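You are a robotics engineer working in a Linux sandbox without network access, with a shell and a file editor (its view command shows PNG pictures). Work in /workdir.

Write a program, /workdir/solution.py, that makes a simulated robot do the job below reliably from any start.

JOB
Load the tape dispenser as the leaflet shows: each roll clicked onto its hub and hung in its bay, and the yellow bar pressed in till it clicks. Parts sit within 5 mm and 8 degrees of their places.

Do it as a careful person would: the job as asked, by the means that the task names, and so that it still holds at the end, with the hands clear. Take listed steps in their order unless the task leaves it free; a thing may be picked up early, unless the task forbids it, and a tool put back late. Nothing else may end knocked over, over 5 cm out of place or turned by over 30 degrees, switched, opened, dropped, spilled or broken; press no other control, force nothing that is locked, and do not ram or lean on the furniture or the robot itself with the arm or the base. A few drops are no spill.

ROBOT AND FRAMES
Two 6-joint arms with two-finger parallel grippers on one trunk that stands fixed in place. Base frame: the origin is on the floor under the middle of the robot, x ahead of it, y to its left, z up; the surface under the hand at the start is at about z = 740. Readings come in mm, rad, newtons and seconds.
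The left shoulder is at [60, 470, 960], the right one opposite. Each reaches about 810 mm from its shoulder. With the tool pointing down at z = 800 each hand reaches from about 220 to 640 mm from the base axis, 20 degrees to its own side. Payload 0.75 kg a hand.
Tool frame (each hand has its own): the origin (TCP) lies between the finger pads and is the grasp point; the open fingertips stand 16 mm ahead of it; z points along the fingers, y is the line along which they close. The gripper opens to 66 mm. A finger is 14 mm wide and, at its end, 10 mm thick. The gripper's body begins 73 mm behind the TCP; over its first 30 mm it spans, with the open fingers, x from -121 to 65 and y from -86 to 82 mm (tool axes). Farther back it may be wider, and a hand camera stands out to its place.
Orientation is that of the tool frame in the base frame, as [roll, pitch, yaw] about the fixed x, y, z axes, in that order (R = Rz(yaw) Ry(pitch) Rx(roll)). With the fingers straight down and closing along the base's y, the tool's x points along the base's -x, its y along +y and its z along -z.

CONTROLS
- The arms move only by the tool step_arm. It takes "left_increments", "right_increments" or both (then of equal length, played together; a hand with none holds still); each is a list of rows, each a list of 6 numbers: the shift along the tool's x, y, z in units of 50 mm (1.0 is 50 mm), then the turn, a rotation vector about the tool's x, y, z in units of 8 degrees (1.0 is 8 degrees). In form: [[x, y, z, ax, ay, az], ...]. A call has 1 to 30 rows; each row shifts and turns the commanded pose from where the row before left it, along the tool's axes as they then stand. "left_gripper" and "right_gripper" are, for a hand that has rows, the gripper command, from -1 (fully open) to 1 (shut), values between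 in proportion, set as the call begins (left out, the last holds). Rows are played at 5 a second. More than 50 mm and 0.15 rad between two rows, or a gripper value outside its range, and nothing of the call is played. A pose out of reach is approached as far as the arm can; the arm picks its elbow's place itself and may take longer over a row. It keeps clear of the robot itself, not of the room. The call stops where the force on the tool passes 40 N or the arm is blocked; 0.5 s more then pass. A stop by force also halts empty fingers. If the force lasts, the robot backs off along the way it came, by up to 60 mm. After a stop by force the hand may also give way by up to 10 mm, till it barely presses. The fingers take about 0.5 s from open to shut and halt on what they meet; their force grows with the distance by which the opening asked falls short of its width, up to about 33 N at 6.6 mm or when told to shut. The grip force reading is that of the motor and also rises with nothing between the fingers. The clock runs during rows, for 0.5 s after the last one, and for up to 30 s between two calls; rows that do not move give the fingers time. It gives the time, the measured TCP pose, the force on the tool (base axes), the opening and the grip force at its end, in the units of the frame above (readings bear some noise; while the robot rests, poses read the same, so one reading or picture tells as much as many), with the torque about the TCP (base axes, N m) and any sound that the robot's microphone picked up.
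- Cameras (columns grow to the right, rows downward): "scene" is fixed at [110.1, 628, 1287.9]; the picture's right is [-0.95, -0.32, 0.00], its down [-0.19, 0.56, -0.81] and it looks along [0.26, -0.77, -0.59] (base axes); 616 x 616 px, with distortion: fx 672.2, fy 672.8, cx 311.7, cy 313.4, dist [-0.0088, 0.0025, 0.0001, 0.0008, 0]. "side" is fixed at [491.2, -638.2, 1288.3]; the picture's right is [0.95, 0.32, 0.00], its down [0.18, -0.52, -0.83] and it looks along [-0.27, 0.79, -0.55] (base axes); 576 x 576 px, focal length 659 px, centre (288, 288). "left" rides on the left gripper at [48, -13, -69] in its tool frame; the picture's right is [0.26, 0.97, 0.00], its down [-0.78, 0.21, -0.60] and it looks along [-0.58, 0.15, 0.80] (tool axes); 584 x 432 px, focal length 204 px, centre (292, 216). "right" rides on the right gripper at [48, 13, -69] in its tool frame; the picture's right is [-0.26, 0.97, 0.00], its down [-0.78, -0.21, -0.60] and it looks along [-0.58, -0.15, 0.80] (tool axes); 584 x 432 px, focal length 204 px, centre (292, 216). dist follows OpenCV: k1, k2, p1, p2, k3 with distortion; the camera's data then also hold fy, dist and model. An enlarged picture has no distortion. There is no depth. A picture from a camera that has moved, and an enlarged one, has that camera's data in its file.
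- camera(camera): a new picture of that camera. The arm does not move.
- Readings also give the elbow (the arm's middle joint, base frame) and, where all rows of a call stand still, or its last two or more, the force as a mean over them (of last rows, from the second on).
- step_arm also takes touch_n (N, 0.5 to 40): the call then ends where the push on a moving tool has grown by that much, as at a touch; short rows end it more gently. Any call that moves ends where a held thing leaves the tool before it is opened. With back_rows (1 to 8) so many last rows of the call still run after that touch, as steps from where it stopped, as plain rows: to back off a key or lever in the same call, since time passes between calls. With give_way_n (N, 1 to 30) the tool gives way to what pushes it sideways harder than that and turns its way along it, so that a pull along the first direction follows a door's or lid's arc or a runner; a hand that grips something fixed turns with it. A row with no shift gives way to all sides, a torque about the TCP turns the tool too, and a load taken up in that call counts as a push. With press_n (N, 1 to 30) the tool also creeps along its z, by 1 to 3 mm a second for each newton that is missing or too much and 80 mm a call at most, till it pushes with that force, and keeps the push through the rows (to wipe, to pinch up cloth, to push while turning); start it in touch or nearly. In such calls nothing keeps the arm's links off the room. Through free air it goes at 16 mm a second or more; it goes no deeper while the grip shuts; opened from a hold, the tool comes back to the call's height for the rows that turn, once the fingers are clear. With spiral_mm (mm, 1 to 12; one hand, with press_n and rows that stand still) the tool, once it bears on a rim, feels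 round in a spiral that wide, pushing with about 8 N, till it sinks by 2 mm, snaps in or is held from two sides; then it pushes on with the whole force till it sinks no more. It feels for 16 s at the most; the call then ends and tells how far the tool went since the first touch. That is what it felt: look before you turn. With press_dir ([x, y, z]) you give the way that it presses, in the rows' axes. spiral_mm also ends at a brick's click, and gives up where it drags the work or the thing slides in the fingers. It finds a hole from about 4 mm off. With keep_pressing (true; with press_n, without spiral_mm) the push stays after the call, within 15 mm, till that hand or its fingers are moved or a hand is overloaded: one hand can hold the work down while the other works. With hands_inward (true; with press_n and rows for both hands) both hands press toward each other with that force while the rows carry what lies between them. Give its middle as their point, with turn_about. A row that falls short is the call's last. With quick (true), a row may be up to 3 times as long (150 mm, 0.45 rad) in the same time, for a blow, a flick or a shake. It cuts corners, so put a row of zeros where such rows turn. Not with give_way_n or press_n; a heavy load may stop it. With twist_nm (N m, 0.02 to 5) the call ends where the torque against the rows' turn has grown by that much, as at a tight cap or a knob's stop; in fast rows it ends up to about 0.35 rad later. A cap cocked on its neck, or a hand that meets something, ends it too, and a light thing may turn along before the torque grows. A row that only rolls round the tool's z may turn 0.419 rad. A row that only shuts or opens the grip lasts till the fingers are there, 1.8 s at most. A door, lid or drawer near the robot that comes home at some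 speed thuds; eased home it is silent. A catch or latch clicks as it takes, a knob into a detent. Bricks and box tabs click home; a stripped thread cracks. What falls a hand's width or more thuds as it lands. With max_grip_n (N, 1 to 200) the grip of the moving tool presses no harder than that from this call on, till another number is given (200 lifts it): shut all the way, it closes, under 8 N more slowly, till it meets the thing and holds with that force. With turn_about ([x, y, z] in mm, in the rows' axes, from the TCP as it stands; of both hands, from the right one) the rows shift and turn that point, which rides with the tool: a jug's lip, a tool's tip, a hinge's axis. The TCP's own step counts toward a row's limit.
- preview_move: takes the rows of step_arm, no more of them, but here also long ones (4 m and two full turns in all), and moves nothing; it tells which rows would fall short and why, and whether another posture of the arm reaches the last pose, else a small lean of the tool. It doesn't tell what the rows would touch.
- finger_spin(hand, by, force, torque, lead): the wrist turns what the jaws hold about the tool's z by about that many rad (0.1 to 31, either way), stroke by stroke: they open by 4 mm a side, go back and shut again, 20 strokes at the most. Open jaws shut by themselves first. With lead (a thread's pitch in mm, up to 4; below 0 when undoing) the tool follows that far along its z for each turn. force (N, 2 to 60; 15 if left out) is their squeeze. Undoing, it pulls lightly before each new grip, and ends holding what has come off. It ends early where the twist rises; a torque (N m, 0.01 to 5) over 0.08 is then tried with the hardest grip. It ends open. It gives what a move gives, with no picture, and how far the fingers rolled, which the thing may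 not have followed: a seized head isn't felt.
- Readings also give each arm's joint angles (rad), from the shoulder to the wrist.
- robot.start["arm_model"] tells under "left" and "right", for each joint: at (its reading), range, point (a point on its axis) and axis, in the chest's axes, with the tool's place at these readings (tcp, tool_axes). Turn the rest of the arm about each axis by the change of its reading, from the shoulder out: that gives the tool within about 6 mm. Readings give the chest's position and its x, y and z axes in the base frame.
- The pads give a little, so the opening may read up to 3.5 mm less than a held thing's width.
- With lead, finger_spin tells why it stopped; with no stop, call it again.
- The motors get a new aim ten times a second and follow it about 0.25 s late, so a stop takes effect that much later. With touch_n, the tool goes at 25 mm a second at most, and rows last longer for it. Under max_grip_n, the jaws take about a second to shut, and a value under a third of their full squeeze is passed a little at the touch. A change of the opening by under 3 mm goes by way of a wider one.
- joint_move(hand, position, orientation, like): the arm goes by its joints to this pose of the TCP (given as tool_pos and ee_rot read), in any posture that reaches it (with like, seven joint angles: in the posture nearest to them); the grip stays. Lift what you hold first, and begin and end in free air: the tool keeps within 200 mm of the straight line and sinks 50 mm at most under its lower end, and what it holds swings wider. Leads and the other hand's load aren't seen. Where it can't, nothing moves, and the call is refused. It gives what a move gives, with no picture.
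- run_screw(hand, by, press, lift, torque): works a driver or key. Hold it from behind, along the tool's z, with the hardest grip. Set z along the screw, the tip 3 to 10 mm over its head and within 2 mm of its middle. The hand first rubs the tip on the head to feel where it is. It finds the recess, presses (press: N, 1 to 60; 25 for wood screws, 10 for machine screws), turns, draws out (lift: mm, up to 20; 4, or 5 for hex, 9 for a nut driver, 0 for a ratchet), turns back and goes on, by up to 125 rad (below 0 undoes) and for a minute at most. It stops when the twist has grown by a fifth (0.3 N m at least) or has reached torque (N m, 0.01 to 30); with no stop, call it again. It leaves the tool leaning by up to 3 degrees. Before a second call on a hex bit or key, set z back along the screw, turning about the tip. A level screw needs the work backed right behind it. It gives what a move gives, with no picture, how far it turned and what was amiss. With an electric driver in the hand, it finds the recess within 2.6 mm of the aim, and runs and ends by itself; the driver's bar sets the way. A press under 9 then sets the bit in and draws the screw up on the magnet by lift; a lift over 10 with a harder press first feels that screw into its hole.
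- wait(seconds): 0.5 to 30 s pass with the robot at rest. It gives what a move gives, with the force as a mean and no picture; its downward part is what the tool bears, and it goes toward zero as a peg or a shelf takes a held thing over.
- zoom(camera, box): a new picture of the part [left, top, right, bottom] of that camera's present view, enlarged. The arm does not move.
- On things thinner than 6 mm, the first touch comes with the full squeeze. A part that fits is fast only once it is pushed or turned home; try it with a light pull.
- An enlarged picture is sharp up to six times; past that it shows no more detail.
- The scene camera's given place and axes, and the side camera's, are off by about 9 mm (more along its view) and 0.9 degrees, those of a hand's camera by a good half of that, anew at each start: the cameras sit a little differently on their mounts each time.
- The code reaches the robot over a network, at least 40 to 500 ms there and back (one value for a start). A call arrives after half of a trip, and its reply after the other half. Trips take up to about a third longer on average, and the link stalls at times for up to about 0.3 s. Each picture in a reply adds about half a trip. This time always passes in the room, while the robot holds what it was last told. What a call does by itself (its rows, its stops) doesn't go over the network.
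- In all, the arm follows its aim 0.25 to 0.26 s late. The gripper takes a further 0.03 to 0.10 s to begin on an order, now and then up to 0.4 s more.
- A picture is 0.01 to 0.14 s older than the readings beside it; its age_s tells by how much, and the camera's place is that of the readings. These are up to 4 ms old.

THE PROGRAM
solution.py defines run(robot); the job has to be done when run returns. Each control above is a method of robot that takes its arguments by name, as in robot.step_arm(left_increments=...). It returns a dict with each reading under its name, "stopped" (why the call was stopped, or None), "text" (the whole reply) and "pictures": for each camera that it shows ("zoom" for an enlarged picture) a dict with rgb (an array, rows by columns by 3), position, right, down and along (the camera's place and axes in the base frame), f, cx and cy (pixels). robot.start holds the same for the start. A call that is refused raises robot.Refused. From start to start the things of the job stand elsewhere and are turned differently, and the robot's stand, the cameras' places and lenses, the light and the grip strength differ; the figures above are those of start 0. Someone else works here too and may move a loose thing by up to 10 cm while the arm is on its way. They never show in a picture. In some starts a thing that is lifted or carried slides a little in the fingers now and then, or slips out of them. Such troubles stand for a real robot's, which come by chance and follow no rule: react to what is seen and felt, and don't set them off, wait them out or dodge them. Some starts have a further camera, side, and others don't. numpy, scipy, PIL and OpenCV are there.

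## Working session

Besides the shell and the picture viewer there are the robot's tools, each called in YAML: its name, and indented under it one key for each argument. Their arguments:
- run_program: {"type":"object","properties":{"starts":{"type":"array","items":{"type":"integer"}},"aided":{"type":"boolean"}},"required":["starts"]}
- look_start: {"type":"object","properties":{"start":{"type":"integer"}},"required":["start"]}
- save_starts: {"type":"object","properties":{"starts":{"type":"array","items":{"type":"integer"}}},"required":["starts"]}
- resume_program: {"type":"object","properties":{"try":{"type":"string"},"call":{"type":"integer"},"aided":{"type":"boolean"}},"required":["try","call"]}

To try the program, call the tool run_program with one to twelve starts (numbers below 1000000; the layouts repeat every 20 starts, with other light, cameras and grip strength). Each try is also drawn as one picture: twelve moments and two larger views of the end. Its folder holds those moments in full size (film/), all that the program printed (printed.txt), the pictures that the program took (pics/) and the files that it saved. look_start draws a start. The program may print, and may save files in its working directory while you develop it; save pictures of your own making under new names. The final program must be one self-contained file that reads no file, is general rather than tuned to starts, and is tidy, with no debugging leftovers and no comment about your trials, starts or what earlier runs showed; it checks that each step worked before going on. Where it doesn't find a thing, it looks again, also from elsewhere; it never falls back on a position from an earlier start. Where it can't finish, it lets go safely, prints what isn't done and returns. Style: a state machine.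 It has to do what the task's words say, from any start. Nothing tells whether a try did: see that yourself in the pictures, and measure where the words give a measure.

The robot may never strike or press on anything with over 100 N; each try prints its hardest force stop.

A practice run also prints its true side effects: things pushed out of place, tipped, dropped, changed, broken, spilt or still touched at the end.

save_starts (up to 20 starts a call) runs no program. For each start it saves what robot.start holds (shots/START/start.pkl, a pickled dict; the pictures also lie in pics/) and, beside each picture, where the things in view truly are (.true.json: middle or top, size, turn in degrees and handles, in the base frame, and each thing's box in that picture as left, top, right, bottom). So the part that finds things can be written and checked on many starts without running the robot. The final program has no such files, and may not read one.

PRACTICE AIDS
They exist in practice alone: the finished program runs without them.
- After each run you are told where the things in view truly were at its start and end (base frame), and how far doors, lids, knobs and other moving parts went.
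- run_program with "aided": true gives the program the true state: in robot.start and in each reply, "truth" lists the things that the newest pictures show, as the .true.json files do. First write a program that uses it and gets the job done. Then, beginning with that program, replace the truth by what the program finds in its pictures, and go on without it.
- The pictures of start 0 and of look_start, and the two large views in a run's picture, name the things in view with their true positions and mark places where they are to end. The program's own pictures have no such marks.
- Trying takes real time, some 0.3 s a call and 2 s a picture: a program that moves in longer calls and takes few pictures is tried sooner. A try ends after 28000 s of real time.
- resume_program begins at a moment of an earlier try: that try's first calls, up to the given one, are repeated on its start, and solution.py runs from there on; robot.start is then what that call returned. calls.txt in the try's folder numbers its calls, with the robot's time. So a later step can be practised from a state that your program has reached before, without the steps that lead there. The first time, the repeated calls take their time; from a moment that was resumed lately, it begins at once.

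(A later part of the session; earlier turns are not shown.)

```bash
cd /workdir; ls; wc -l src/*; cat src/10_geometry.py src/20_shapes.py
```

```text
dev
pics
runs
shots
solution.py
src
src_v1
start0
tools
   98 src/10_geometry.py
  180 src/20_shapes.py
  228 src/30_vision.py
  224 src/40_arm.py
  152 src/50_eyes.py
  262 src/60_motion.py
  259 src/70_plans.py
  453 src/80_job.py
    2 src/90_run.py
 1858 total
"""Load the tape dispenser: press the bar in, click each roll onto its hub and hang it in its bay.

The hand cameras fit known shapes to their pictures. A Kalman filter turns these fits into the
places of the parts and the errors of the arms, and a state machine (class Job) does the work.
Lengths are in mm and angles in rad. A pose is a 4 x 4 matrix; a twist is a shift and a rotation vector.
"""
import copy
import functools
import itertools
import math

import cv2
import numpy as np
from scipy.spatial.distance import cdist

TABLE = 740.0
UP = np.array([0.0, 0.0, 1.0])
DOWN = np.diag([-1.0, 1.0, -1.0, 1.0])
RANDOM = np.random.default_rng(0)


# ---------------------------------------------------------------- poses

def move(x=0.0, y=0.0, z=0.0):
    pose = np.eye(4)
    pose[:3, 3] = x, y, z
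    return pose


def turn(axis, angle):
    i, j = (axis + 1) % 3, (axis + 2) % 3
    pose = np.eye(4)
    pose[i, i] = pose[j, j] = math.cos(angle)
    pose[j, i] = math.sin(angle)
    pose[i, j] = -pose[j, i]
    return pose


def inv(pose):
    back = np.eye(4)
    back[:3, :3] = pose[:3, :3].T
    back[:3, 3] = -pose[:3, 3] @ pose[:3, :3]
    return back


def carry(pose, points):
    return np.asarray(points, float) @ pose[:3, :3].T + pose[:3, 3]


def from_twist(twist):
    pose = move(*twist[:3])
    pose[:3, :3] = cv2.Rodrigues(np.array(twist[3:], float))[0]
    return pose


def to_twist(pose):
    spin = np.array([pose[2, 1] - pose[1, 2], pose[0, 2] - pose[2, 0], pose[1, 0] - pose[0, 1]]) / 2
    sine = math.sqrt(spin @ spin)
    angle = math.atan2(sine, (pose[0, 0] + pose[1, 1] + pose[2, 2] - 1) / 2)
    return np.concatenate([pose[:3, 3], spin * (angle / sine if sine > 1e-12 else 1.0)])


def from_angles(position, angles):
    return move(*position) @ turn(2, angles[2]) @ turn(1, angles[1]) @ turn(0, angles[0])


def to_angles(pose):
    return [math.atan2(pose[2, 1], pose[2, 2]), math.atan2(-pose[2, 0], math.hypot(pose[0, 0], pose[1, 0])),
            math.atan2(pose[1, 0], pose[0, 0])]


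def norm(vectors):
    return np.sqrt(np.square(vectors).sum(-1))


def angle_between(a, b):
    return math.atan2(norm(np.cross(a, b)), np.dot(a, b))


def aligned(pose, axis, direction):
    """The pose, turned about its origin by the least that lays one of its axes along a direction."""
    spin = np.cross(pose[:3, axis], direction)
    spin *= angle_between(pose[:3, axis], direction) / max(norm(spin), 1e-12)
    return pose @ from_twist([0, 0, 0, *(spin @ pose[:3, :3])])


def shifted(pose, direction, distance):
    return move(*(np.asarray(direction) * distance)) @ pose


def about(point, rotation):
    return move(*point) @ rotation @ inv(move(*point))


def degrees(*angles):
    return [math.radians(angle) for angle in angles]


# ---------------------------------------------------------------- shapes

# Colours as (log red/green, log blue/green, log brightness) relative to the mat: mean and spread.
SLATE = (0.10, 0.19, -0.45), (0.07, 0.09, 0.7)
BLUE = (-0.27, 0.66, -0.1), (0.25, 0.22, 0.8)
RED = (1.2, 0.02, -0.3), (0.4, 0.15, 0.8)
WHITE = (0.2, 0.14, 0.7), (0.08, 0.08, 0.42)
KRAFT = (0.43, -0.25, 0.0), (0.1, 0.13, 0.7)
YELLOW = (0.37, -0.8, -0.1), (0.13, 0.42, 0.8)
BLACK = (0.19, 0.12, -1.3), (0.12, 0.12, 0.75)

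POST_TOP, POST_Y, PEG_X, PEG_LENGTH = 63.5, -64.0, 40.0, 10.0
WALL_TOP, SEAT_Y, SEAT_Z = 90.0, 18.0, 72.0
STAND_TOP, FLANGE_LOW, FLANGE_HIGH = 25.0, 15.0, 16.0
BORE, CORE, AXLE = 38.0, 39.9, 6.0
BAR_HEIGHT, BAR_WIDTH = 26.0, 18.0
FINGERTIP, PAD_X = 16.0, 3.3


def loft(rings, caps=True):
    """Corners and faces of the solid that joins a row of rings, each running counter-clockwise."""
    n, count = len(rings[0]), len(rings)
    faces = [[r * n + i, r * n + (i + 1) % n, (r + 1) * n + (i + 1) % n, (r + 1) * n + i]
             for r in range(count - 1) for i in range(n)]
    if caps:
        faces += [list(range(n))[::-1], list(range((count - 1) * n, count * n))]
    return [corner for ring in rings for corner in ring], faces


def circle(r, z, count=48):
    return [(r * math.cos(a), r * math.sin(a), z) for a in np.arange(count) * 2 * math.pi / count]


def lathe(profile, caps=True):
    return loft([circle(r, z) for r, z in profile], caps)


def rectangle(x0, x1, y0, y1, z):
    return [(x0, y0, z), (x1, y0, z), (x1, y1, z), (x0, y1, z)]


def rounded_box(x, y, z0, z1, r):
    def ring(inset, z):
        return [(sx * (x - r) + (r - inset) * math.cos(a + k * math.pi / 2),
                 sy * (y - r) + (r - inset) * math.sin(a + k * math.pi / 2), z)
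                for k, (sx, sy) in enumerate([(1, 1), (-1, 1), (-1, -1), (1, -1)]) for a in degrees(0, 30, 60, 90)]
    arc = [(0.98 * r * (1 - math.sin(a)), r * (1 - math.cos(a))) for a in degrees(0, 22.5, 45, 67.5, 90)]
    return loft([ring(inset, z0 + rise) for inset, rise in arc] + [ring(inset, z1 - rise) for inset, rise in arc[::-1]])


def face_normal(ring):
    normal = np.cross(ring, np.roll(ring, -1, 0)).sum(0)
    return normal / (norm(normal) + 1e-12)


class Shape:
    """A mesh with the edges that a camera can see, and boxes and tubes that bound it."""

    def __init__(self, solids, colours=(), marks=(), boxes=(), tubes=()):
        self.colours, self.boxes, self.tubes, self.aloft = tuple(colours), list(boxes), list(tubes), False
        corners, faces = [], []
        for solid_corners, solid_faces in solids:
            faces += [[i + len(corners) for i in face] for face in solid_faces]
            corners += solid_corners
        beside, triangles, normals = {}, [], []
        for face in faces:
            normal = face_normal([corners[i] for i in face])
            for pair in zip(face, face[1:] + face[:1]):
                beside.setdefault(tuple(sorted(pair)), []).append(normal)
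            triangles += [(face[0], b, c) for b, c in zip(face[1:], face[2:])]
            normals += [normal] * (len(face) - 2)
        for mark in marks:
            normal = face_normal(mark)
            for i in range(len(mark)):
                beside[len(corners) + i, len(corners) + (i + 1) % len(mark)] = [normal]
            corners += mark
        self.corners, self.triangles, self.normals = np.array(corners, float), np.array(triangles), np.array(normals)
        self.edges = np.array(list(beside))
        self.sides = np.array([(pair[0], pair[-1]) for pair in beside.values()])
        self.sharp = np.array([len(pair) == 1 or pair[0] @ pair[1] < 0.9 for pair in beside.values()])
        self.middle = (self.corners.min(0) + self.corners.max(0)) / 2
        self.radius = norm(self.corners - self.middle).max()
        self.hull = np.array([point for low, high in boxes
                              for point in itertools.product(np.linspace(low[0], high[0], 7), *zip(low[1:], high[1:]))]
                             + [point for _, r, *levels in tubes for z in levels for point in circle(r, z, 6 + int(r / 3))])

    def held(self):
        """The same shape up in the air, where it may be in any light and before any background."""
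        twin = copy.copy(self)
        twin.colours, twin.aloft = tuple((mean, (1.4 * spread[0], 1.4 * spread[1], 1.5)) for mean, spread in self.colours), True
        return twin

    def lowest(self, pose):
        return carry(pose, self.corners)[:, 2].min()

    def laid(self, rotation):
        """The pose with this rotation in which the shape just touches z = 0 under its middle."""
        pose = rotation @ move(*-self.middle)
        return move(z=-self.lowest(pose)) @ pose

    def hides(self, pose, points):
        """Which of these points, in a camera's frame, lie behind the shape at this pose."""
        corners, normals = carry(pose, self.corners), self.normals @ pose[:3, :3].T
        offsets = (normals * corners[self.triangles[:, 0]]).sum(1)
        front = offsets < 0
        a, b, c = corners[self.triangles[front].T]
        s0, s1, s2 = (points @ np.cross(u, v).T < 0 for u, v in ((a, b), (b, c), (c, a)))
        winding = (s0 & s1 & s2).astype(np.int8) - ~(s0 | s1 | s2)
        return (winding * (points @ normals[front].T - offsets[front] < -0.7)).sum(1) > 0

    def distance(self, points):
        """Signed distance of points, in the shape's frame, from its boxes and tubes."""
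        gaps = [np.maximum(low - points, points - high) for low, high in np.array(self.boxes, float)]
        r, z = norm(points[:, :2]), points[:, 2]
        gaps += [np.stack([np.maximum(r0 - r, r - r1), np.maximum(z0 - z, z - z1)], 1) for r0, r1, z0, z1 in self.tubes]
        return np.min([norm(np.maximum(gap, 0)) + np.minimum(gap.max(1), 0) for gap in gaps], 0)


def dispenser_shape():
    """Origin under the base; the bar's post lies toward -y and the bays side by side along x."""
    half = [(50, 16), (22, WALL_TOP), (13.5, WALL_TOP), (6.6, 79), (6.6, 69), (3, 66)]
    wall = [(SEAT_Y + y, z) for y, z in half] + [(SEAT_Y - y, z) for y, z in half[::-1]]
    solids = [rounded_box(66, 80, 0, 16, 4.7), loft([rectangle(-58, 58, -75, -53, z) for z in (16, POST_TOP)])]
    boxes = [((-66, -80, 0), (66, 80, 16)), ((-58, -75, 0), (58, -53, POST_TOP))]
    for x in (-55.75, -17.25, 5.25, 55.75):
        solids.append(loft([[(x + side, y, z) for y, z in wall] for side in (-4, 4)]))
    for y, z in ((23, WALL_TOP), (31, 75), (40, 55), (48, 33)):
        boxes.append(((-60, SEAT_Y - y, 0), (60, SEAT_Y + y, z)))
    sockets = [rectangle(x - 6.8, x + 6.8, POST_Y - 6.8, POST_Y + 6.8, POST_TOP) for x in (-PEG_X, PEG_X)]
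    return Shape(solids, [SLATE], sockets, boxes)


def bar_shape():
    """Origin between the feet of the pegs, x along the bar."""
    pegs = [loft([rectangle(x - 5, x + 5, -5, 5, z) for z in (0, PEG_LENGTH)]) for x in (-PEG_X, PEG_X)]
    return Shape([rounded_box(58, BAR_WIDTH / 2, PEG_LENGTH, BAR_HEIGHT, 2)] + pegs, [YELLOW],
                 [rectangle(-55.4, 55.4, -7, 7, BAR_HEIGHT)], [((-58, -9, 0), (58, 9, BAR_HEIGHT))])


def roll_shape(radius, width, colour):
    ring = lathe([(BORE, 0), (radius, 0), (radius, width), (BORE, width), (BORE, 0)], caps=False)
    return Shape([ring], [colour], [circle(CORE, width), circle(CORE, 0)[::-1]], tubes=[(BORE, radius, 0, width)])


def hub_shape(width, colours, radius=None):
    """Origin at the axle's end on the flange side; with a radius, the hub bears its roll."""
    top = FLANGE_HIGH + width
    outside = [(42.5, FLANGE_LOW), (42.5, FLANGE_HIGH), (37.4, FLANGE_HIGH)]
    if radius:
        outside[2:] = [(radius, FLANGE_HIGH), (radius, top), (BORE, top), (BORE, top - 3)]
    profile = [(AXLE, 0), (AXLE, FLANGE_LOW), *outside, (37.4, top - 3), (34, top + 1), (31, top + 1), (31, top - 1),
               (AXLE, top - 1), (AXLE, top + 14.5), (AXLE - 0.5, top + 15.5), (AXLE - 1.5, top + 16)]
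    tubes = [(-99, radius or 42.5, FLANGE_LOW, top + 1), (-99, AXLE, 0, top + 16)]
    return Shape([lathe(profile)], colours, [circle(CORE, top)] if radius else [], tubes=tubes)


def finger_pair(rings, opening):
    return [loft([[(x, side * (opening / 2 + y), z) for x, y, z in ring[::side]] for ring in rings]) for side in (1, -1)]


def fingers_shape(opening):
    """The blades of the two fingers in the tool frame; only their outlines count."""
    rings = [[(-17.1, 4.1, -28), (17.7, 2.5, -28), (16.5, 21.6, -28), (-17.1, 18, -28)],
             rectangle(-1.8, 8.3, 0, 0.5, FINGERTIP)]
    shape = Shape(finger_pair(rings, opening), [BLACK])
    keep = shape.corners[shape.edges, 2].max(1) > 0
    shape.edges, shape.sides, shape.sharp = shape.edges[keep], shape.sides[keep], np.zeros(keep.sum(), bool)
    return shape


def hand_shape(opening):
    """A little more than the fingers and the gripper's body: all that may be in the way of a view."""
    rings = [rectangle(-26, 22, 8, 25, -75), rectangle(-30, 27, 6, 24, -56), rectangle(-31, 30, 4.5, 23, -44),
             rectangle(-26, 29, 3.2, 22, -34), rectangle(-20, 19, 2, 21, -26), rectangle(-3, 9.5, -0.8, 2, 17)]
    solids = finger_pair(rings, opening)
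    solids.append(loft([rectangle(-33, 33, -77, 77, z) for z in (-135, -73)]))
    solids.append(loft([rectangle(-115, -30, -25, 25, z) for z in (-140, -88)]))
    return Shape(solids)
```

```bash
cd /workdir; cat src/30_vision.py src/40_arm.py
```

```text
# ---------------------------------------------------------------- fitting shapes to pictures

MAT = np.array([83.0, 102.0, 89.5])
NOISE = RANDOM.normal(size=(6000, 6))


def log_colour(rgb):
    """Log red/green, log blue/green and log brightness."""
    return np.log(rgb + 8) @ np.float32([[1, 0, 1 / 3], [-1, -1, 1 / 3], [0, 1, 1 / 3]])


def colour_gains(picture):
    """Factors that give the mat its own colour; the black fingers give the first guess of the camera's cast."""
    rgb = cv2.blur(np.asarray(picture['rgb'], np.float32), (3, 3)).reshape(-1, 3)
    low, high = np.percentile(rgb.sum(1), (8, 22))
    black = rgb[(rgb.sum(1) >= low) & (rgb.sum(1) <= high)].mean(0) + 1
    gains = (black.mean() / black) ** 0.9
    for _ in range(4):
        is_mat = norm((log_colour(rgb * gains) - log_colour(MAT)) / (0.1, 0.1, 0.8)) < 1
        if is_mat.mean() > 0.015:
            gains = MAT / np.median(rgb[is_mat], 0)
    return gains


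class View:
    """One picture, with the maps of colour and of edges that the fits read."""

    def __init__(self, picture, gains):
        self.f, self.centre, self.gains = picture['f'], np.array([picture['cx'], picture['cy']]) - 0.5, gains
        self.rgb = cv2.GaussianBlur(np.float32(picture['rgb'] * gains), (0, 0), 0.7)
        self.size = np.array(self.rgb.shape[1::-1])
        self.colour = log_colour(self.rgb) - log_colour(MAT)
        self.colour[np.median(picture['rgb'], 2) > 248] = WHITE[0]
        self.maps = {}

    def project(self, points):
        return points[..., :2] / np.maximum(points[..., 2:], 1.0) * self.f + self.centre

    def likeness(self, colours):
        """For each pixel, how well it matches one of these colours, from 0 to 1."""
        if colours not in self.maps:
            misfit = np.min([norm((self.colour - mean) / spread) for mean, spread in colours], 0)
            self.maps[colours] = (1 / (1 + (misfit / 1.3) ** 6)).astype(np.float32)
        return self.maps[colours]

    def ridges(self, blur):
        """For eight directions, how clearly an edge runs across that direction near each pixel."""
        if blur not in self.maps:
            smooth = cv2.GaussianBlur(self.rgb, (0, 0), 1.0)
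            smooth_x, smooth_y = (cv2.Sobel(smooth, -1, *order) / 8 for order in ((1, 0), (0, 1)))
            xx, xy, yy = ((a * b).sum(2) / (smooth.mean(2) + 30) ** 2
                          for a, b in ((smooth_x, smooth_x), (smooth_x, smooth_y), (smooth_y, smooth_y)))
            layers = []
            for k in range(8):
                c, s = math.cos(k * math.pi / 8), math.sin(k * math.pi / 8)
                across = np.maximum(c * c * xx + 2 * c * s * xy + s * s * yy, 0)
                layer = across / (xx + yy + 0.05 ** 2)
                layers.append(cv2.GaussianBlur(layer ** 3, (0, 0), blur))
            self.maps[blur] = np.array(layers)
        return self.maps[blur]

    def nearest_edges(self, pixels, normals, reach):
        """How far along its normal each pixel is from an edge, and how sure that is."""
        steps = np.arange(-3 * reach - 3, 3 * reach + 3.1, 0.5)
        along = normals[:, ::-1] * [-1, 1]
        lines = (pixels[:, None] + steps[:, None] * normals[:, None]).astype(np.float32)
        profile = np.mean([cv2.remap(self.rgb, lines + np.float32(k * along[:, None]), None, cv2.INTER_LINEAR,
                                     borderMode=cv2.BORDER_REPLICATE) for k in (-1.5, 0, 1.5)], 0)
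        slope = norm(profile[:, 2:] - profile[:, :-2])
        before, here, after = slope[:, :-2], slope[:, 1:-1], slope[:, 2:]
        offset = steps[2:-2] + np.clip(0.25 * (after - before) / np.maximum(2 * here - after - before, 1e-6), -0.25, 0.25)
        contrast = (here / (profile[:, 2:-2].mean(2) + 30)) ** 2
        weight = ((here >= before) & (here > after)) * contrast / (contrast + 0.09 ** 2)
        weight *= np.exp(-0.5 * (offset / reach) ** 2) * (0.2 + here / (here.max(1, keepdims=True) + 1e-9))
        total = weight.sum(1)
        return (weight * offset).sum(1) / (total + 1e-9), total / (total + 0.15)


class Outline:
    """Points on the visible edges of a shape, at a pose in the camera's frame."""

    def __init__(self, view, shape, pose, blockers, count):
        self.view, self.shape = view, shape
        start, end = shape.corners[shape.edges.T]
        front = ((shape.sides * (start - inv(pose)[:3, 3])[:, None]).sum(2) < 0).T
        depth = np.minimum(carry(pose, start)[:, 2], carry(pose, end)[:, 2])
        shown = ((front[0] != front[1]) | (front[0] & shape.sharp)) & (depth > 5)
        start, way = start[shown], (end - start)[shown]
        lengths = norm(view.project(carry(pose, start + way)) - view.project(carry(pose, start))).clip(1e-6, 600)
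        ends = np.cumsum(lengths)
        marks = np.arange(1.5, lengths.sum(), max(3.0, lengths.sum() / count))
        edge = np.searchsorted(ends, marks)
        points, way = start[edge] + way[edge] * (1 - (ends[edge] - marks) / lengths[edge])[:, None], way[edge]
        seen = carry(pose, points)
        own = ~shape.hides(pose, seen)
        pixels = view.project(seen)
        free = own & (pixels > 3).all(1) & (pixels < view.size - 4).all(1)
        for other, other_pose in blockers:
            free[free] = ~other.hides(other_pose, seen[free])
        self.points, self.way, self.share = points[free], way[free], free.sum() / max(own.sum(), 1)
        self.pixels, self.normals, self.slopes = self.linearise(pose)
        self.beside = [side * 2.5 * self.normals for side in (1, -1)]
        rays = [np.c_[(self.pixels + step - view.centre) / view.f, np.ones(len(step))] for step in self.beside]
        self.inside = [shape.hides(pose, 3000 * ray) for ray in rays]

    def linearise(self, pose):
        """Pixels, edge normals, and how a twist of the shape moves each pixel along its normal."""
        seen = carry(pose, self.points)
        pixels = self.view.project(seen)
        along = self.view.project(carry(pose, self.points + 1e-3 * self.way)) - pixels
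        normals = along[:, ::-1] * [-1, 1] / (norm(along)[:, None] + 1e-12)
        pull = np.c_[normals * self.view.f, -(normals * (pixels - self.view.centre)).sum(1)] / seen[:, 2:] @ pose[:3, :3]
        return pixels, normals, np.c_[pull, np.cross(self.points, pull)]

    def scores(self, pose, twists, blur):
        """How well edges and colours agree with the picture after each of these twists."""
        view = self.view
        spin = twists[:, None, 3:]
        swing = np.cross(spin, self.points)
        pixels = view.project(carry(pose, self.points + twists[:, None, :3] + swing + np.cross(spin, swing) / 2))

        def index(at):
            at = np.clip(np.rint(at), 0, view.size - 1).astype(int)
            return at[..., 1], at[..., 0]
        direction = np.rint(np.arctan2(self.normals[:, 1], self.normals[:, 0]) * 8 / math.pi).astype(int) % 8
        edges = view.ridges(blur)[(direction, *index(pixels))].mean(1)
        likeness = cv2.GaussianBlur(view.likeness(self.shape.colours), (0, 0), blur / 2)
        found, inside = np.hstack([likeness[index(pixels + step)] for step in self.beside]), np.hstack(self.inside)
        around = 0.25 if self.shape.aloft else (found @ ~inside) / max((~inside).sum(), 1)
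        return edges, (found @ inside) / max(inside.sum(), 1) - around


class Fit:
    """A shape's pose in the camera's frame, refined from a guess, with its covariance and quality."""

    # How many points of the outline are used, and how many pixels each round of refinement reaches.
    WIDE, NEAR = (240, ((7, 5, 4), (3, 2, 1.5, 1.2, 1))), (240, ((3, 3, 2), (2, 1.5, 1.2, 1)))
    FINE = 900, ((2, 1.5, 1.2), (1, 1, 1))

    def __init__(self, view, shape, pose, expected, covariance, blockers, stages=FINE):
        self.pose, self.quality, self.share, self.good, self.sure = pose, 0.0, 0.0, False, False
        prior = np.linalg.inv(covariance)
        for reaches in stages[1]:
            outline = Outline(view, shape, self.pose, blockers, stages[0])
            if len(outline.points) < 20:
                return
            for reach in reaches:
                pixels, normals, slopes = outline.linearise(self.pose)
                offsets, weights = view.nearest_edges(pixels, normals, reach)
                weighted = slopes.T * weights / (1.2 * reach) ** 2
                information, pull = weighted @ slopes, weighted @ offsets
                step = np.linalg.solve(information + prior, pull + prior @ to_twist(inv(self.pose) @ expected))
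                self.pose = self.pose @ from_twist(step)
        self.covariance = np.linalg.inv(information + np.diag([1e-4] * 3 + [1.0] * 3))
        self.measured = self.covariance @ (pull - information @ step)
        self.share, self.edge, self.slopes = outline.share, weights.mean(), slopes
        self.colour = outline.scores(self.pose, np.zeros((1, 6)), 1.0)[1][0]
        self.quality = self.edge + 0.3 * self.colour
        coloured = self.colour > (0.12 if shape.aloft or {YELLOW, KRAFT} & set(shape.colours) else 0.3)
        self.good = self.edge > (0.5 if coloured else 0.62)
        self.sure = coloured and self.edge > 0.5 and self.quality > 0.78


def likely_poses(view, shape, pose, covariance, blockers, tries, keep):
    """The best distinct poses among random draws round a pose, each with its score."""
    outline = Outline(view, shape, pose, blockers, 300)
    if len(outline.points) < 15:
        return []
    root = np.linalg.cholesky(covariance)
    spread = math.sqrt(((outline.slopes @ root) ** 2).sum(1).mean())
    blur = 1.0 if spread < 4 else 2.0 if spread < 12 else 4.0
    twists = NOISE[:tries] * np.linspace(0, 1, tries)[:, None] ** 0.2 * 1.5 @ root.T
    edges, colours = outline.scores(pose, twists, blur)
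    scores, best = edges + 0.5 * colours, []
    for _ in range(keep):
        top = twists[scores.argmax()]
        scores[norm((twists - top) @ outline.slopes.T) < 1.5 * blur * math.sqrt(len(outline.points))] = -9
        for size in (0.3, 0.15, 0.08):
            near = top + np.vstack([np.zeros(6), NOISE[:min(tries // 15, 150)] @ root.T * size])
            edges, colours = outline.scores(pose, near, max(1.0, blur / 2))
            top = near[(edges + 0.5 * colours).argmax()]
        best.append(((edges + 0.5 * colours).max(), pose @ from_twist(top)))
    return best


def best_fit(view, shape, expected, covariance, blockers):
    """Refine the likeliest guesses, then hop about the best, as it may have locked onto a neighbouring edge."""
    def refined(pose, stages):
        return Fit(view, shape, pose, expected, covariance, blockers, stages)
    tries, keep = (1500, 3) if covariance[:3, :3].trace() < 60 else (6000, 6)
    guesses = [expected] + [pose for _, pose in likely_poses(view, shape, expected, covariance, blockers, tries, keep)]
    best = max((refined(pose, stages) for pose in guesses for stages in (Fit.NEAR, Fit.WIDE)), key=lambda fit: fit.quality)
    idle = 0
    while best.quality > 0 and idle < 10:
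        spread = np.linalg.inv(best.slopes.T @ best.slopes / (9 * len(best.slopes)) + np.linalg.inv(covariance))
        fit = refined(best.pose @ from_twist(np.linalg.cholesky(spread) @ RANDOM.normal(size=6)), Fit.NEAR if idle % 3 else Fit.WIDE)
        idle = 0 if fit.quality > best.quality + 0.02 else idle + 1
        best = fit if fit.quality > best.quality else best
    return refined(best.pose, Fit.FINE)


def colour_peaks(view, camera, shape, attitudes, favour, keep):
    """Poses on the table where the picture's colours look like the shape: the best attitudes at up to four places."""
    cell, half = 3.0, int(shape.radius / 3.0) + 8
    x, y = np.meshgrid(190 + cell * np.arange(170), -450 + cell * np.arange(320))
    level = TABLE + carry(attitudes[0], shape.corners)[:, 2].mean()
    pixels = view.project(carry(inv(camera), np.dstack([x, y, np.full(x.shape, level)])))
    plan = cv2.remap(view.likeness(shape.colours), pixels.astype(np.float32), None, cv2.INTER_LINEAR)
    plan, layers = plan * np.float32(favour(x, y)), []
    for attitude in attitudes:
        inside = np.zeros((2 * half + 1,) * 2, np.uint8)
        for triangle in (carry(attitude, shape.corners)[shape.triangles, :2] / cell + half).round().astype(np.int32):
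            cv2.fillConvexPoly(inside, triangle, 1)
        around = cv2.dilate(inside, np.ones((13, 13), np.uint8)) - cv2.dilate(inside, np.ones((5, 5), np.uint8))
        layers.append(cv2.filter2D(plan, -1, np.float32(inside / inside.sum() - around / around.sum())))
    layers, peaks = np.array(layers), []
    least = max(0.02, 0.15 * layers.max())
    for _ in range(4):
        peak = np.unravel_index(layers.argmax(), layers.shape)
        if layers[peak] < least:
            break
        near = np.hypot(x - x[peak[1:]], y - y[peak[1:]]) < 0.7 * shape.radius
        local, layers[:, near] = layers[:, near], -1
        peaks += [move(x[near][local[k].argmax()], y[near][local[k].argmax()], TABLE) @ attitudes[k]
                  for k in np.argsort(-local.max(1))[:keep]]
    return peaks


# ---------------------------------------------------------------- the arms

def camera_pose(picture):
    left, _, right = np.linalg.svd(np.array([picture['right'], picture['down'], picture['along']], float).T)
    pose = move(*picture['position'])
    pose[:3, :3] = left @ right
    return pose


class Arm:
    """One arm as its motors read it. Joint angles are kept unmirrored, the same for both arms."""

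    LIMITS = np.array([(-3.05, 3.05), (-1.81, 1.22), (0.04, 3.1), (-3.05, 3.05), (-1.83, 2.19), (-3.05, 3.05)])
    DROOP = np.array([0.0, -0.022, -0.008, 0.0, -0.002, 0.0])
    DROOPS = (-0.003, -0.036, -0.022, -0.007, -0.01, -0.007), (0.003, -0.008, -0.002, 0.007, 0.004, 0.007)
    PLAY = np.array([0.0045, 0.014, 0.006, 0.003, 0.0015, 0.002])
    STIFFNESS = np.array([50, 265, 227, 20, 60, 15])
    AXES = (2, 1, 1, 0, 1, 0)
    UPPER, FORE, HAND = (59.55, 0.0, 300.0), 300.0, 199.7
    LINKS = (move(), move(), move(*UPPER) @ turn(1, -math.pi / 2), move(FORE), move(), move())
    FLANGE = move(HAND) @ turn(1, math.pi / 2)
    REACH = norm(UPPER) + FORE

    def __init__(self, side, start):
        self.side, self.outward = side, 1 if side == 'left' else -1
        self.signs = np.array([-self.outward, 1, 1, -self.outward, 1, -self.outward])
        self.shoulder = np.add(start['chest position'], start['arm_model'][side]['point'][1]).round()
        self.read(start)
        self.mount = inv(self.pose(self.q)) @ camera_pose(start['pictures'][side])
        self.droop, self.play, self.aim, self.looked_from = self.DROOP, self.PLAY, self.q + self.DROOP, self.q
        self.whole, self.calibrated, self.placed = None, False, False
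        self.load, self.way, self.hold, self.asked, self.way_out = None, None, 0.0, self.opening, None

    def read(self, reply):
        """Take in a reply; the reading of the tool's pose sharpens the coarser joint readings."""
        q = np.delete(reply[self.side + '_joint angles'], 2) * self.signs
        weights = np.array([7, 7, 7, 1200, 1200, 1200])
        slopes = self.slopes(self.pose, q) * weights[:, None]
        error = self.gap(self.pose(q), from_angles(reply[self.side + '_tool_pos'], reply[self.side + '_ee_rot'])) * weights
        self.q = q + np.linalg.solve(slopes.T @ slopes + np.eye(6) * 1200 ** 2, slopes.T @ error)
        self.opening, self.force = reply[self.side + '_opening'], np.array(reply[self.side + '_force'])

    def has_lost_load(self):
        return self.load is not None and self.opening < self.hold - 6

    def is_propped(self):
        """True if something pushes the tool up by more than the joints' friction can explain."""
        return self.force[2] > 6.5

    @staticmethod
    def gap(pose, goal):
        """Shift and turn from one pose to another, in base axes."""
        return np.concatenate([goal[:3, 3] - pose[:3, 3], to_twist(goal @ inv(pose))[3:]])

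    def slopes(self, model, q):
        here = model(q)
        return np.array([self.gap(here, model(q + step)) for step in np.eye(6) * 1e-5]).T / 1e-5

    def frames(self, q):
        frames = [move(*self.shoulder)]
        for link, axis, angle in zip(self.LINKS, self.AXES, q):
            frames.append(frames[-1] @ link @ turn(axis, angle))
        return frames[1:] + [frames[-1] @ self.FLANGE]

    def pose(self, q):
        return self.frames(q)[-1]

    def weight(self, q):
        """Roughly the torque of the arm's own weight on each joint (N m)."""
        frames = self.frames(q)
        masses = [(1, 0.0094, frames[2][:3, 3]), (2, 0.0069, frames[3][:3, 3]), (5, 0.0083, carry(frames[6], (-15, 0, -90)))]
        torques = np.zeros(6)
        for j, (frame, axis) in enumerate(zip(frames, self.AXES)):
            lever = sum(force * (point - frame[:3, 3]) for last, force, point in masses if j <= last)
            torques[j] = frame[0, axis] * lever[1] - frame[1, axis] * lever[0]
        return torques

    def overreach(self, pose):
        return norm(pose[:3, 3] - self.HAND * pose[:3, 2] - self.shoulder) - self.REACH

    def solve(self, pose):
        """Both sets of joint angles that give this pose; none if it is out of reach."""
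        wrist = pose[:3, 3] - self.HAND * pose[:3, 2] - self.shoulder
        span, upper = norm(wrist), norm(self.UPPER)
        if not 10 < span < self.REACH - 0.1:
            return []
        heading, rise = math.atan2(wrist[1], wrist[0]), math.asin(wrist[2] / span)
        at_shoulder = math.acos((upper ** 2 + span ** 2 - self.FORE ** 2) / (2 * upper * span))
        pitch = math.acos((self.FORE ** 2 + span ** 2 - upper ** 2) / (2 * self.FORE * span)) - rise
        shoulder = math.pi / 2 - rise - at_shoulder - math.atan2(self.UPPER[0], self.UPPER[2])
        m = (turn(1, -pitch) @ turn(2, -heading) @ pose)[:3, :3] @ self.FLANGE[:3, :3].T
        return [np.array([heading, shoulder, pitch - shoulder + math.pi / 2, math.atan2(s * m[1, 0], -s * m[2, 0]),
                          s * math.acos(min(1.0, max(-1.0, m[0, 0]))), math.atan2(s * m[0, 1], s * m[0, 2])])
                for s in (1, -1)]

    def ease(self, q):
        """1 well inside the arm's range, 0 or less at a joint limit, at full stretch or with the wrist straight."""
        upper = norm(self.UPPER)
        bend = q[2] - math.atan2(self.UPPER[0], self.UPPER[2])
        span = math.sqrt(upper ** 2 + self.FORE ** 2 + 2 * upper * self.FORE * math.cos(bend))
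        margins = np.minimum(q - self.LIMITS[:, 0], self.LIMITS[:, 1] - q)
        return min(1.0, (margins.min() - 0.05) / 0.25, (self.REACH - 3 - span) / 30, (abs(q[4]) - 0.2) / 0.4)


# ---------------------------------------------------------------- what is known of the world

class Thing:
    """Something in sight: its pose is in the base frame or, while an arm holds it, in that arm's tool frame.

    rests are its stable poses over the table, the usual one first; yaws and spins are the turns to search by
    colour and by outline. tumbles are all the attitudes it may have after a fall, twins the poses that look alike.
    """

    def __init__(self, name, shape, rests, yaws=(0.0,), spins=(0.0,), tumbles=(), twins=()):
        self.name, self.shape, self.rests, self.yaws, self.spins = name, shape, rests, yaws, spins
        self.tumbles, self.twins = [shape.laid(rotation) for rotation in tumbles], twins
        self.pose, self.holder, self.round = None, None, len(yaws) == 1

    def variances(self, spread):
        return (np.array(spread) * [1, 1, 1, 1, 1, 0.01 if self.round else 1]) ** 2


class World:
    """Kalman filter over the errors of both arms and the poses of the things."""

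    BASE, OFFSET, SAG, LOCAL, MOUNT = (slice(6 * k, 6 * k + 6) for k in range(5))
    LOCAL_SPREAD = np.array([1.2, 1.2, 1.2, 0.006, 0.006, 0.006])
    ARM_SPREAD = np.concatenate([(4, 4, 8, 0.01, 0.01, 0.01), [0.025] * 6, (1e-4, 0.002, 0.004, 0.012, 0.012, 0.012),
                                 LOCAL_SPREAD, (4, 4, 8, 0.007, 0.007, 0.007)])
    MIDDLE = move(400, 50, TABLE)

    def __init__(self, arms, things):
        sizes = [30] * len(arms) + [6] * len(things)
        self.at = {owner: np.arange(end - size, end) for owner, size, end in zip(arms + things, sizes, np.cumsum(sizes))}
        self.state = np.zeros(sum(sizes))
        self.covariance = np.diag(np.concatenate([self.ARM_SPREAD] * len(arms) + [np.ones(6 * len(things))]) ** 2)

    def tool(self, arm, q=None, state=None):
        """Where the tool truly is at these joint readings."""
        q = arm.q if q is None else q
        errors = (self.state if state is None else state)[self.at[arm]]
        bent = arm.pose(q + errors[self.OFFSET] + errors[self.SAG] * arm.weight(q))
        return self.MIDDLE @ from_twist(errors[self.BASE]) @ inv(self.MIDDLE) @ bent @ from_twist(errors[self.LOCAL])

    def mount(self, arm, state=None):
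        return arm.mount @ from_twist((self.state if state is None else state)[self.at[arm]][self.MOUNT])

    def camera(self, arm, state=None):
        return self.tool(arm, state=state) @ self.mount(arm, state)

    def pose(self, thing, state=None):
        pose = thing.pose @ from_twist((self.state if state is None else state)[self.at[thing]])
        return pose if thing.holder is None else self.tool(thing.holder, state=state) @ pose

    def in_hand(self, thing):
        return thing.pose @ from_twist(self.state[self.at[thing]])

    def joints(self, arm, goal, near, rounds=3):
        """The joint readings, nearest to those given, at which the tool is truly at the goal."""
        q = near
        for _ in range(rounds):
            options = arm.solve(goal @ inv(self.tool(arm, q)) @ arm.pose(q))
            if not options:
                return None
            q = min(options, key=lambda option: np.abs(option - near).sum())
        return q

    def put(self, thing, pose, spread, holder=None):
        """Start afresh on a thing, from a pose in the base frame."""
        thing.pose, thing.holder = pose if holder is None else inv(self.tool(holder)) @ pose, holder
        at = self.at[thing]
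        self.state[at] = self.covariance[at, :] = self.covariance[:, at] = 0
        self.loosen(thing, spread)

    def loosen(self, thing, spread):
        at = self.at[thing]
        self.covariance[at, at] += thing.variances(spread)

    def drift(self, arm):
        """The part of an arm's error that no model explains changes as the arm moves."""
        kept = math.exp(-norm(arm.q - arm.looked_from) / 2.0 - 0.005)
        at, arm.looked_from = self.at[arm][self.LOCAL], arm.q
        self.state[at] *= kept
        self.covariance[at, :] *= kept
        self.covariance[:, at] *= kept
        self.covariance[at, at] += (1 - kept ** 2) * self.LOCAL_SPREAD ** 2

    def linearise(self, arm, thing, state):
        """The thing's pose in the arm's camera frame, and how it depends on the state."""
        def seen(at_state):
            return inv(self.camera(arm, at_state)) @ self.pose(thing, at_state)
        pose, slopes = seen(state), np.zeros((6, len(state)))
        for i in np.concatenate([self.at[owner] for owner in {arm, thing, thing.holder or arm}]):
            nudged = state.copy()
            nudged[i] += 1e-5
            slopes[:, i] = to_twist(inv(pose) @ seen(nudged)) / 1e-5
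        return pose, slopes

    def expect(self, arm, thing):
        pose, slopes = self.linearise(arm, thing, self.state)
        return pose, slopes @ self.covariance @ slopes.T

    def update(self, arm, thing, fit, gate=math.inf):
        """Take in a fit, unless it disagrees with what is known by more than the gate allows."""
        ray = inv(fit.pose)[:3, 3] - thing.shape.middle
        noise = fit.covariance * 2 + np.diag([0.15] * 3 + [0.002] * 3) ** 2
        noise[:3, :3] += np.outer(ray, ray) * 0.005 ** 2
        state = self.state
        for _ in range(3):
            pose, slopes = self.linearise(arm, thing, state)
            difference = to_twist(inv(pose) @ fit.pose) + fit.measured + slopes @ (state - self.state)
            if thing.round:
                difference[5] = 0
            weight = np.linalg.inv(slopes @ self.covariance @ slopes.T + noise)
            gain = self.covariance @ slopes.T @ weight
            state = self.state + gain @ difference
        if difference @ weight @ difference > gate:
            return False
        self.state = state
        self.covariance -= gain @ slopes @ self.covariance
        self.covariance = (self.covariance + self.covariance.T) / 2
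        return True
```

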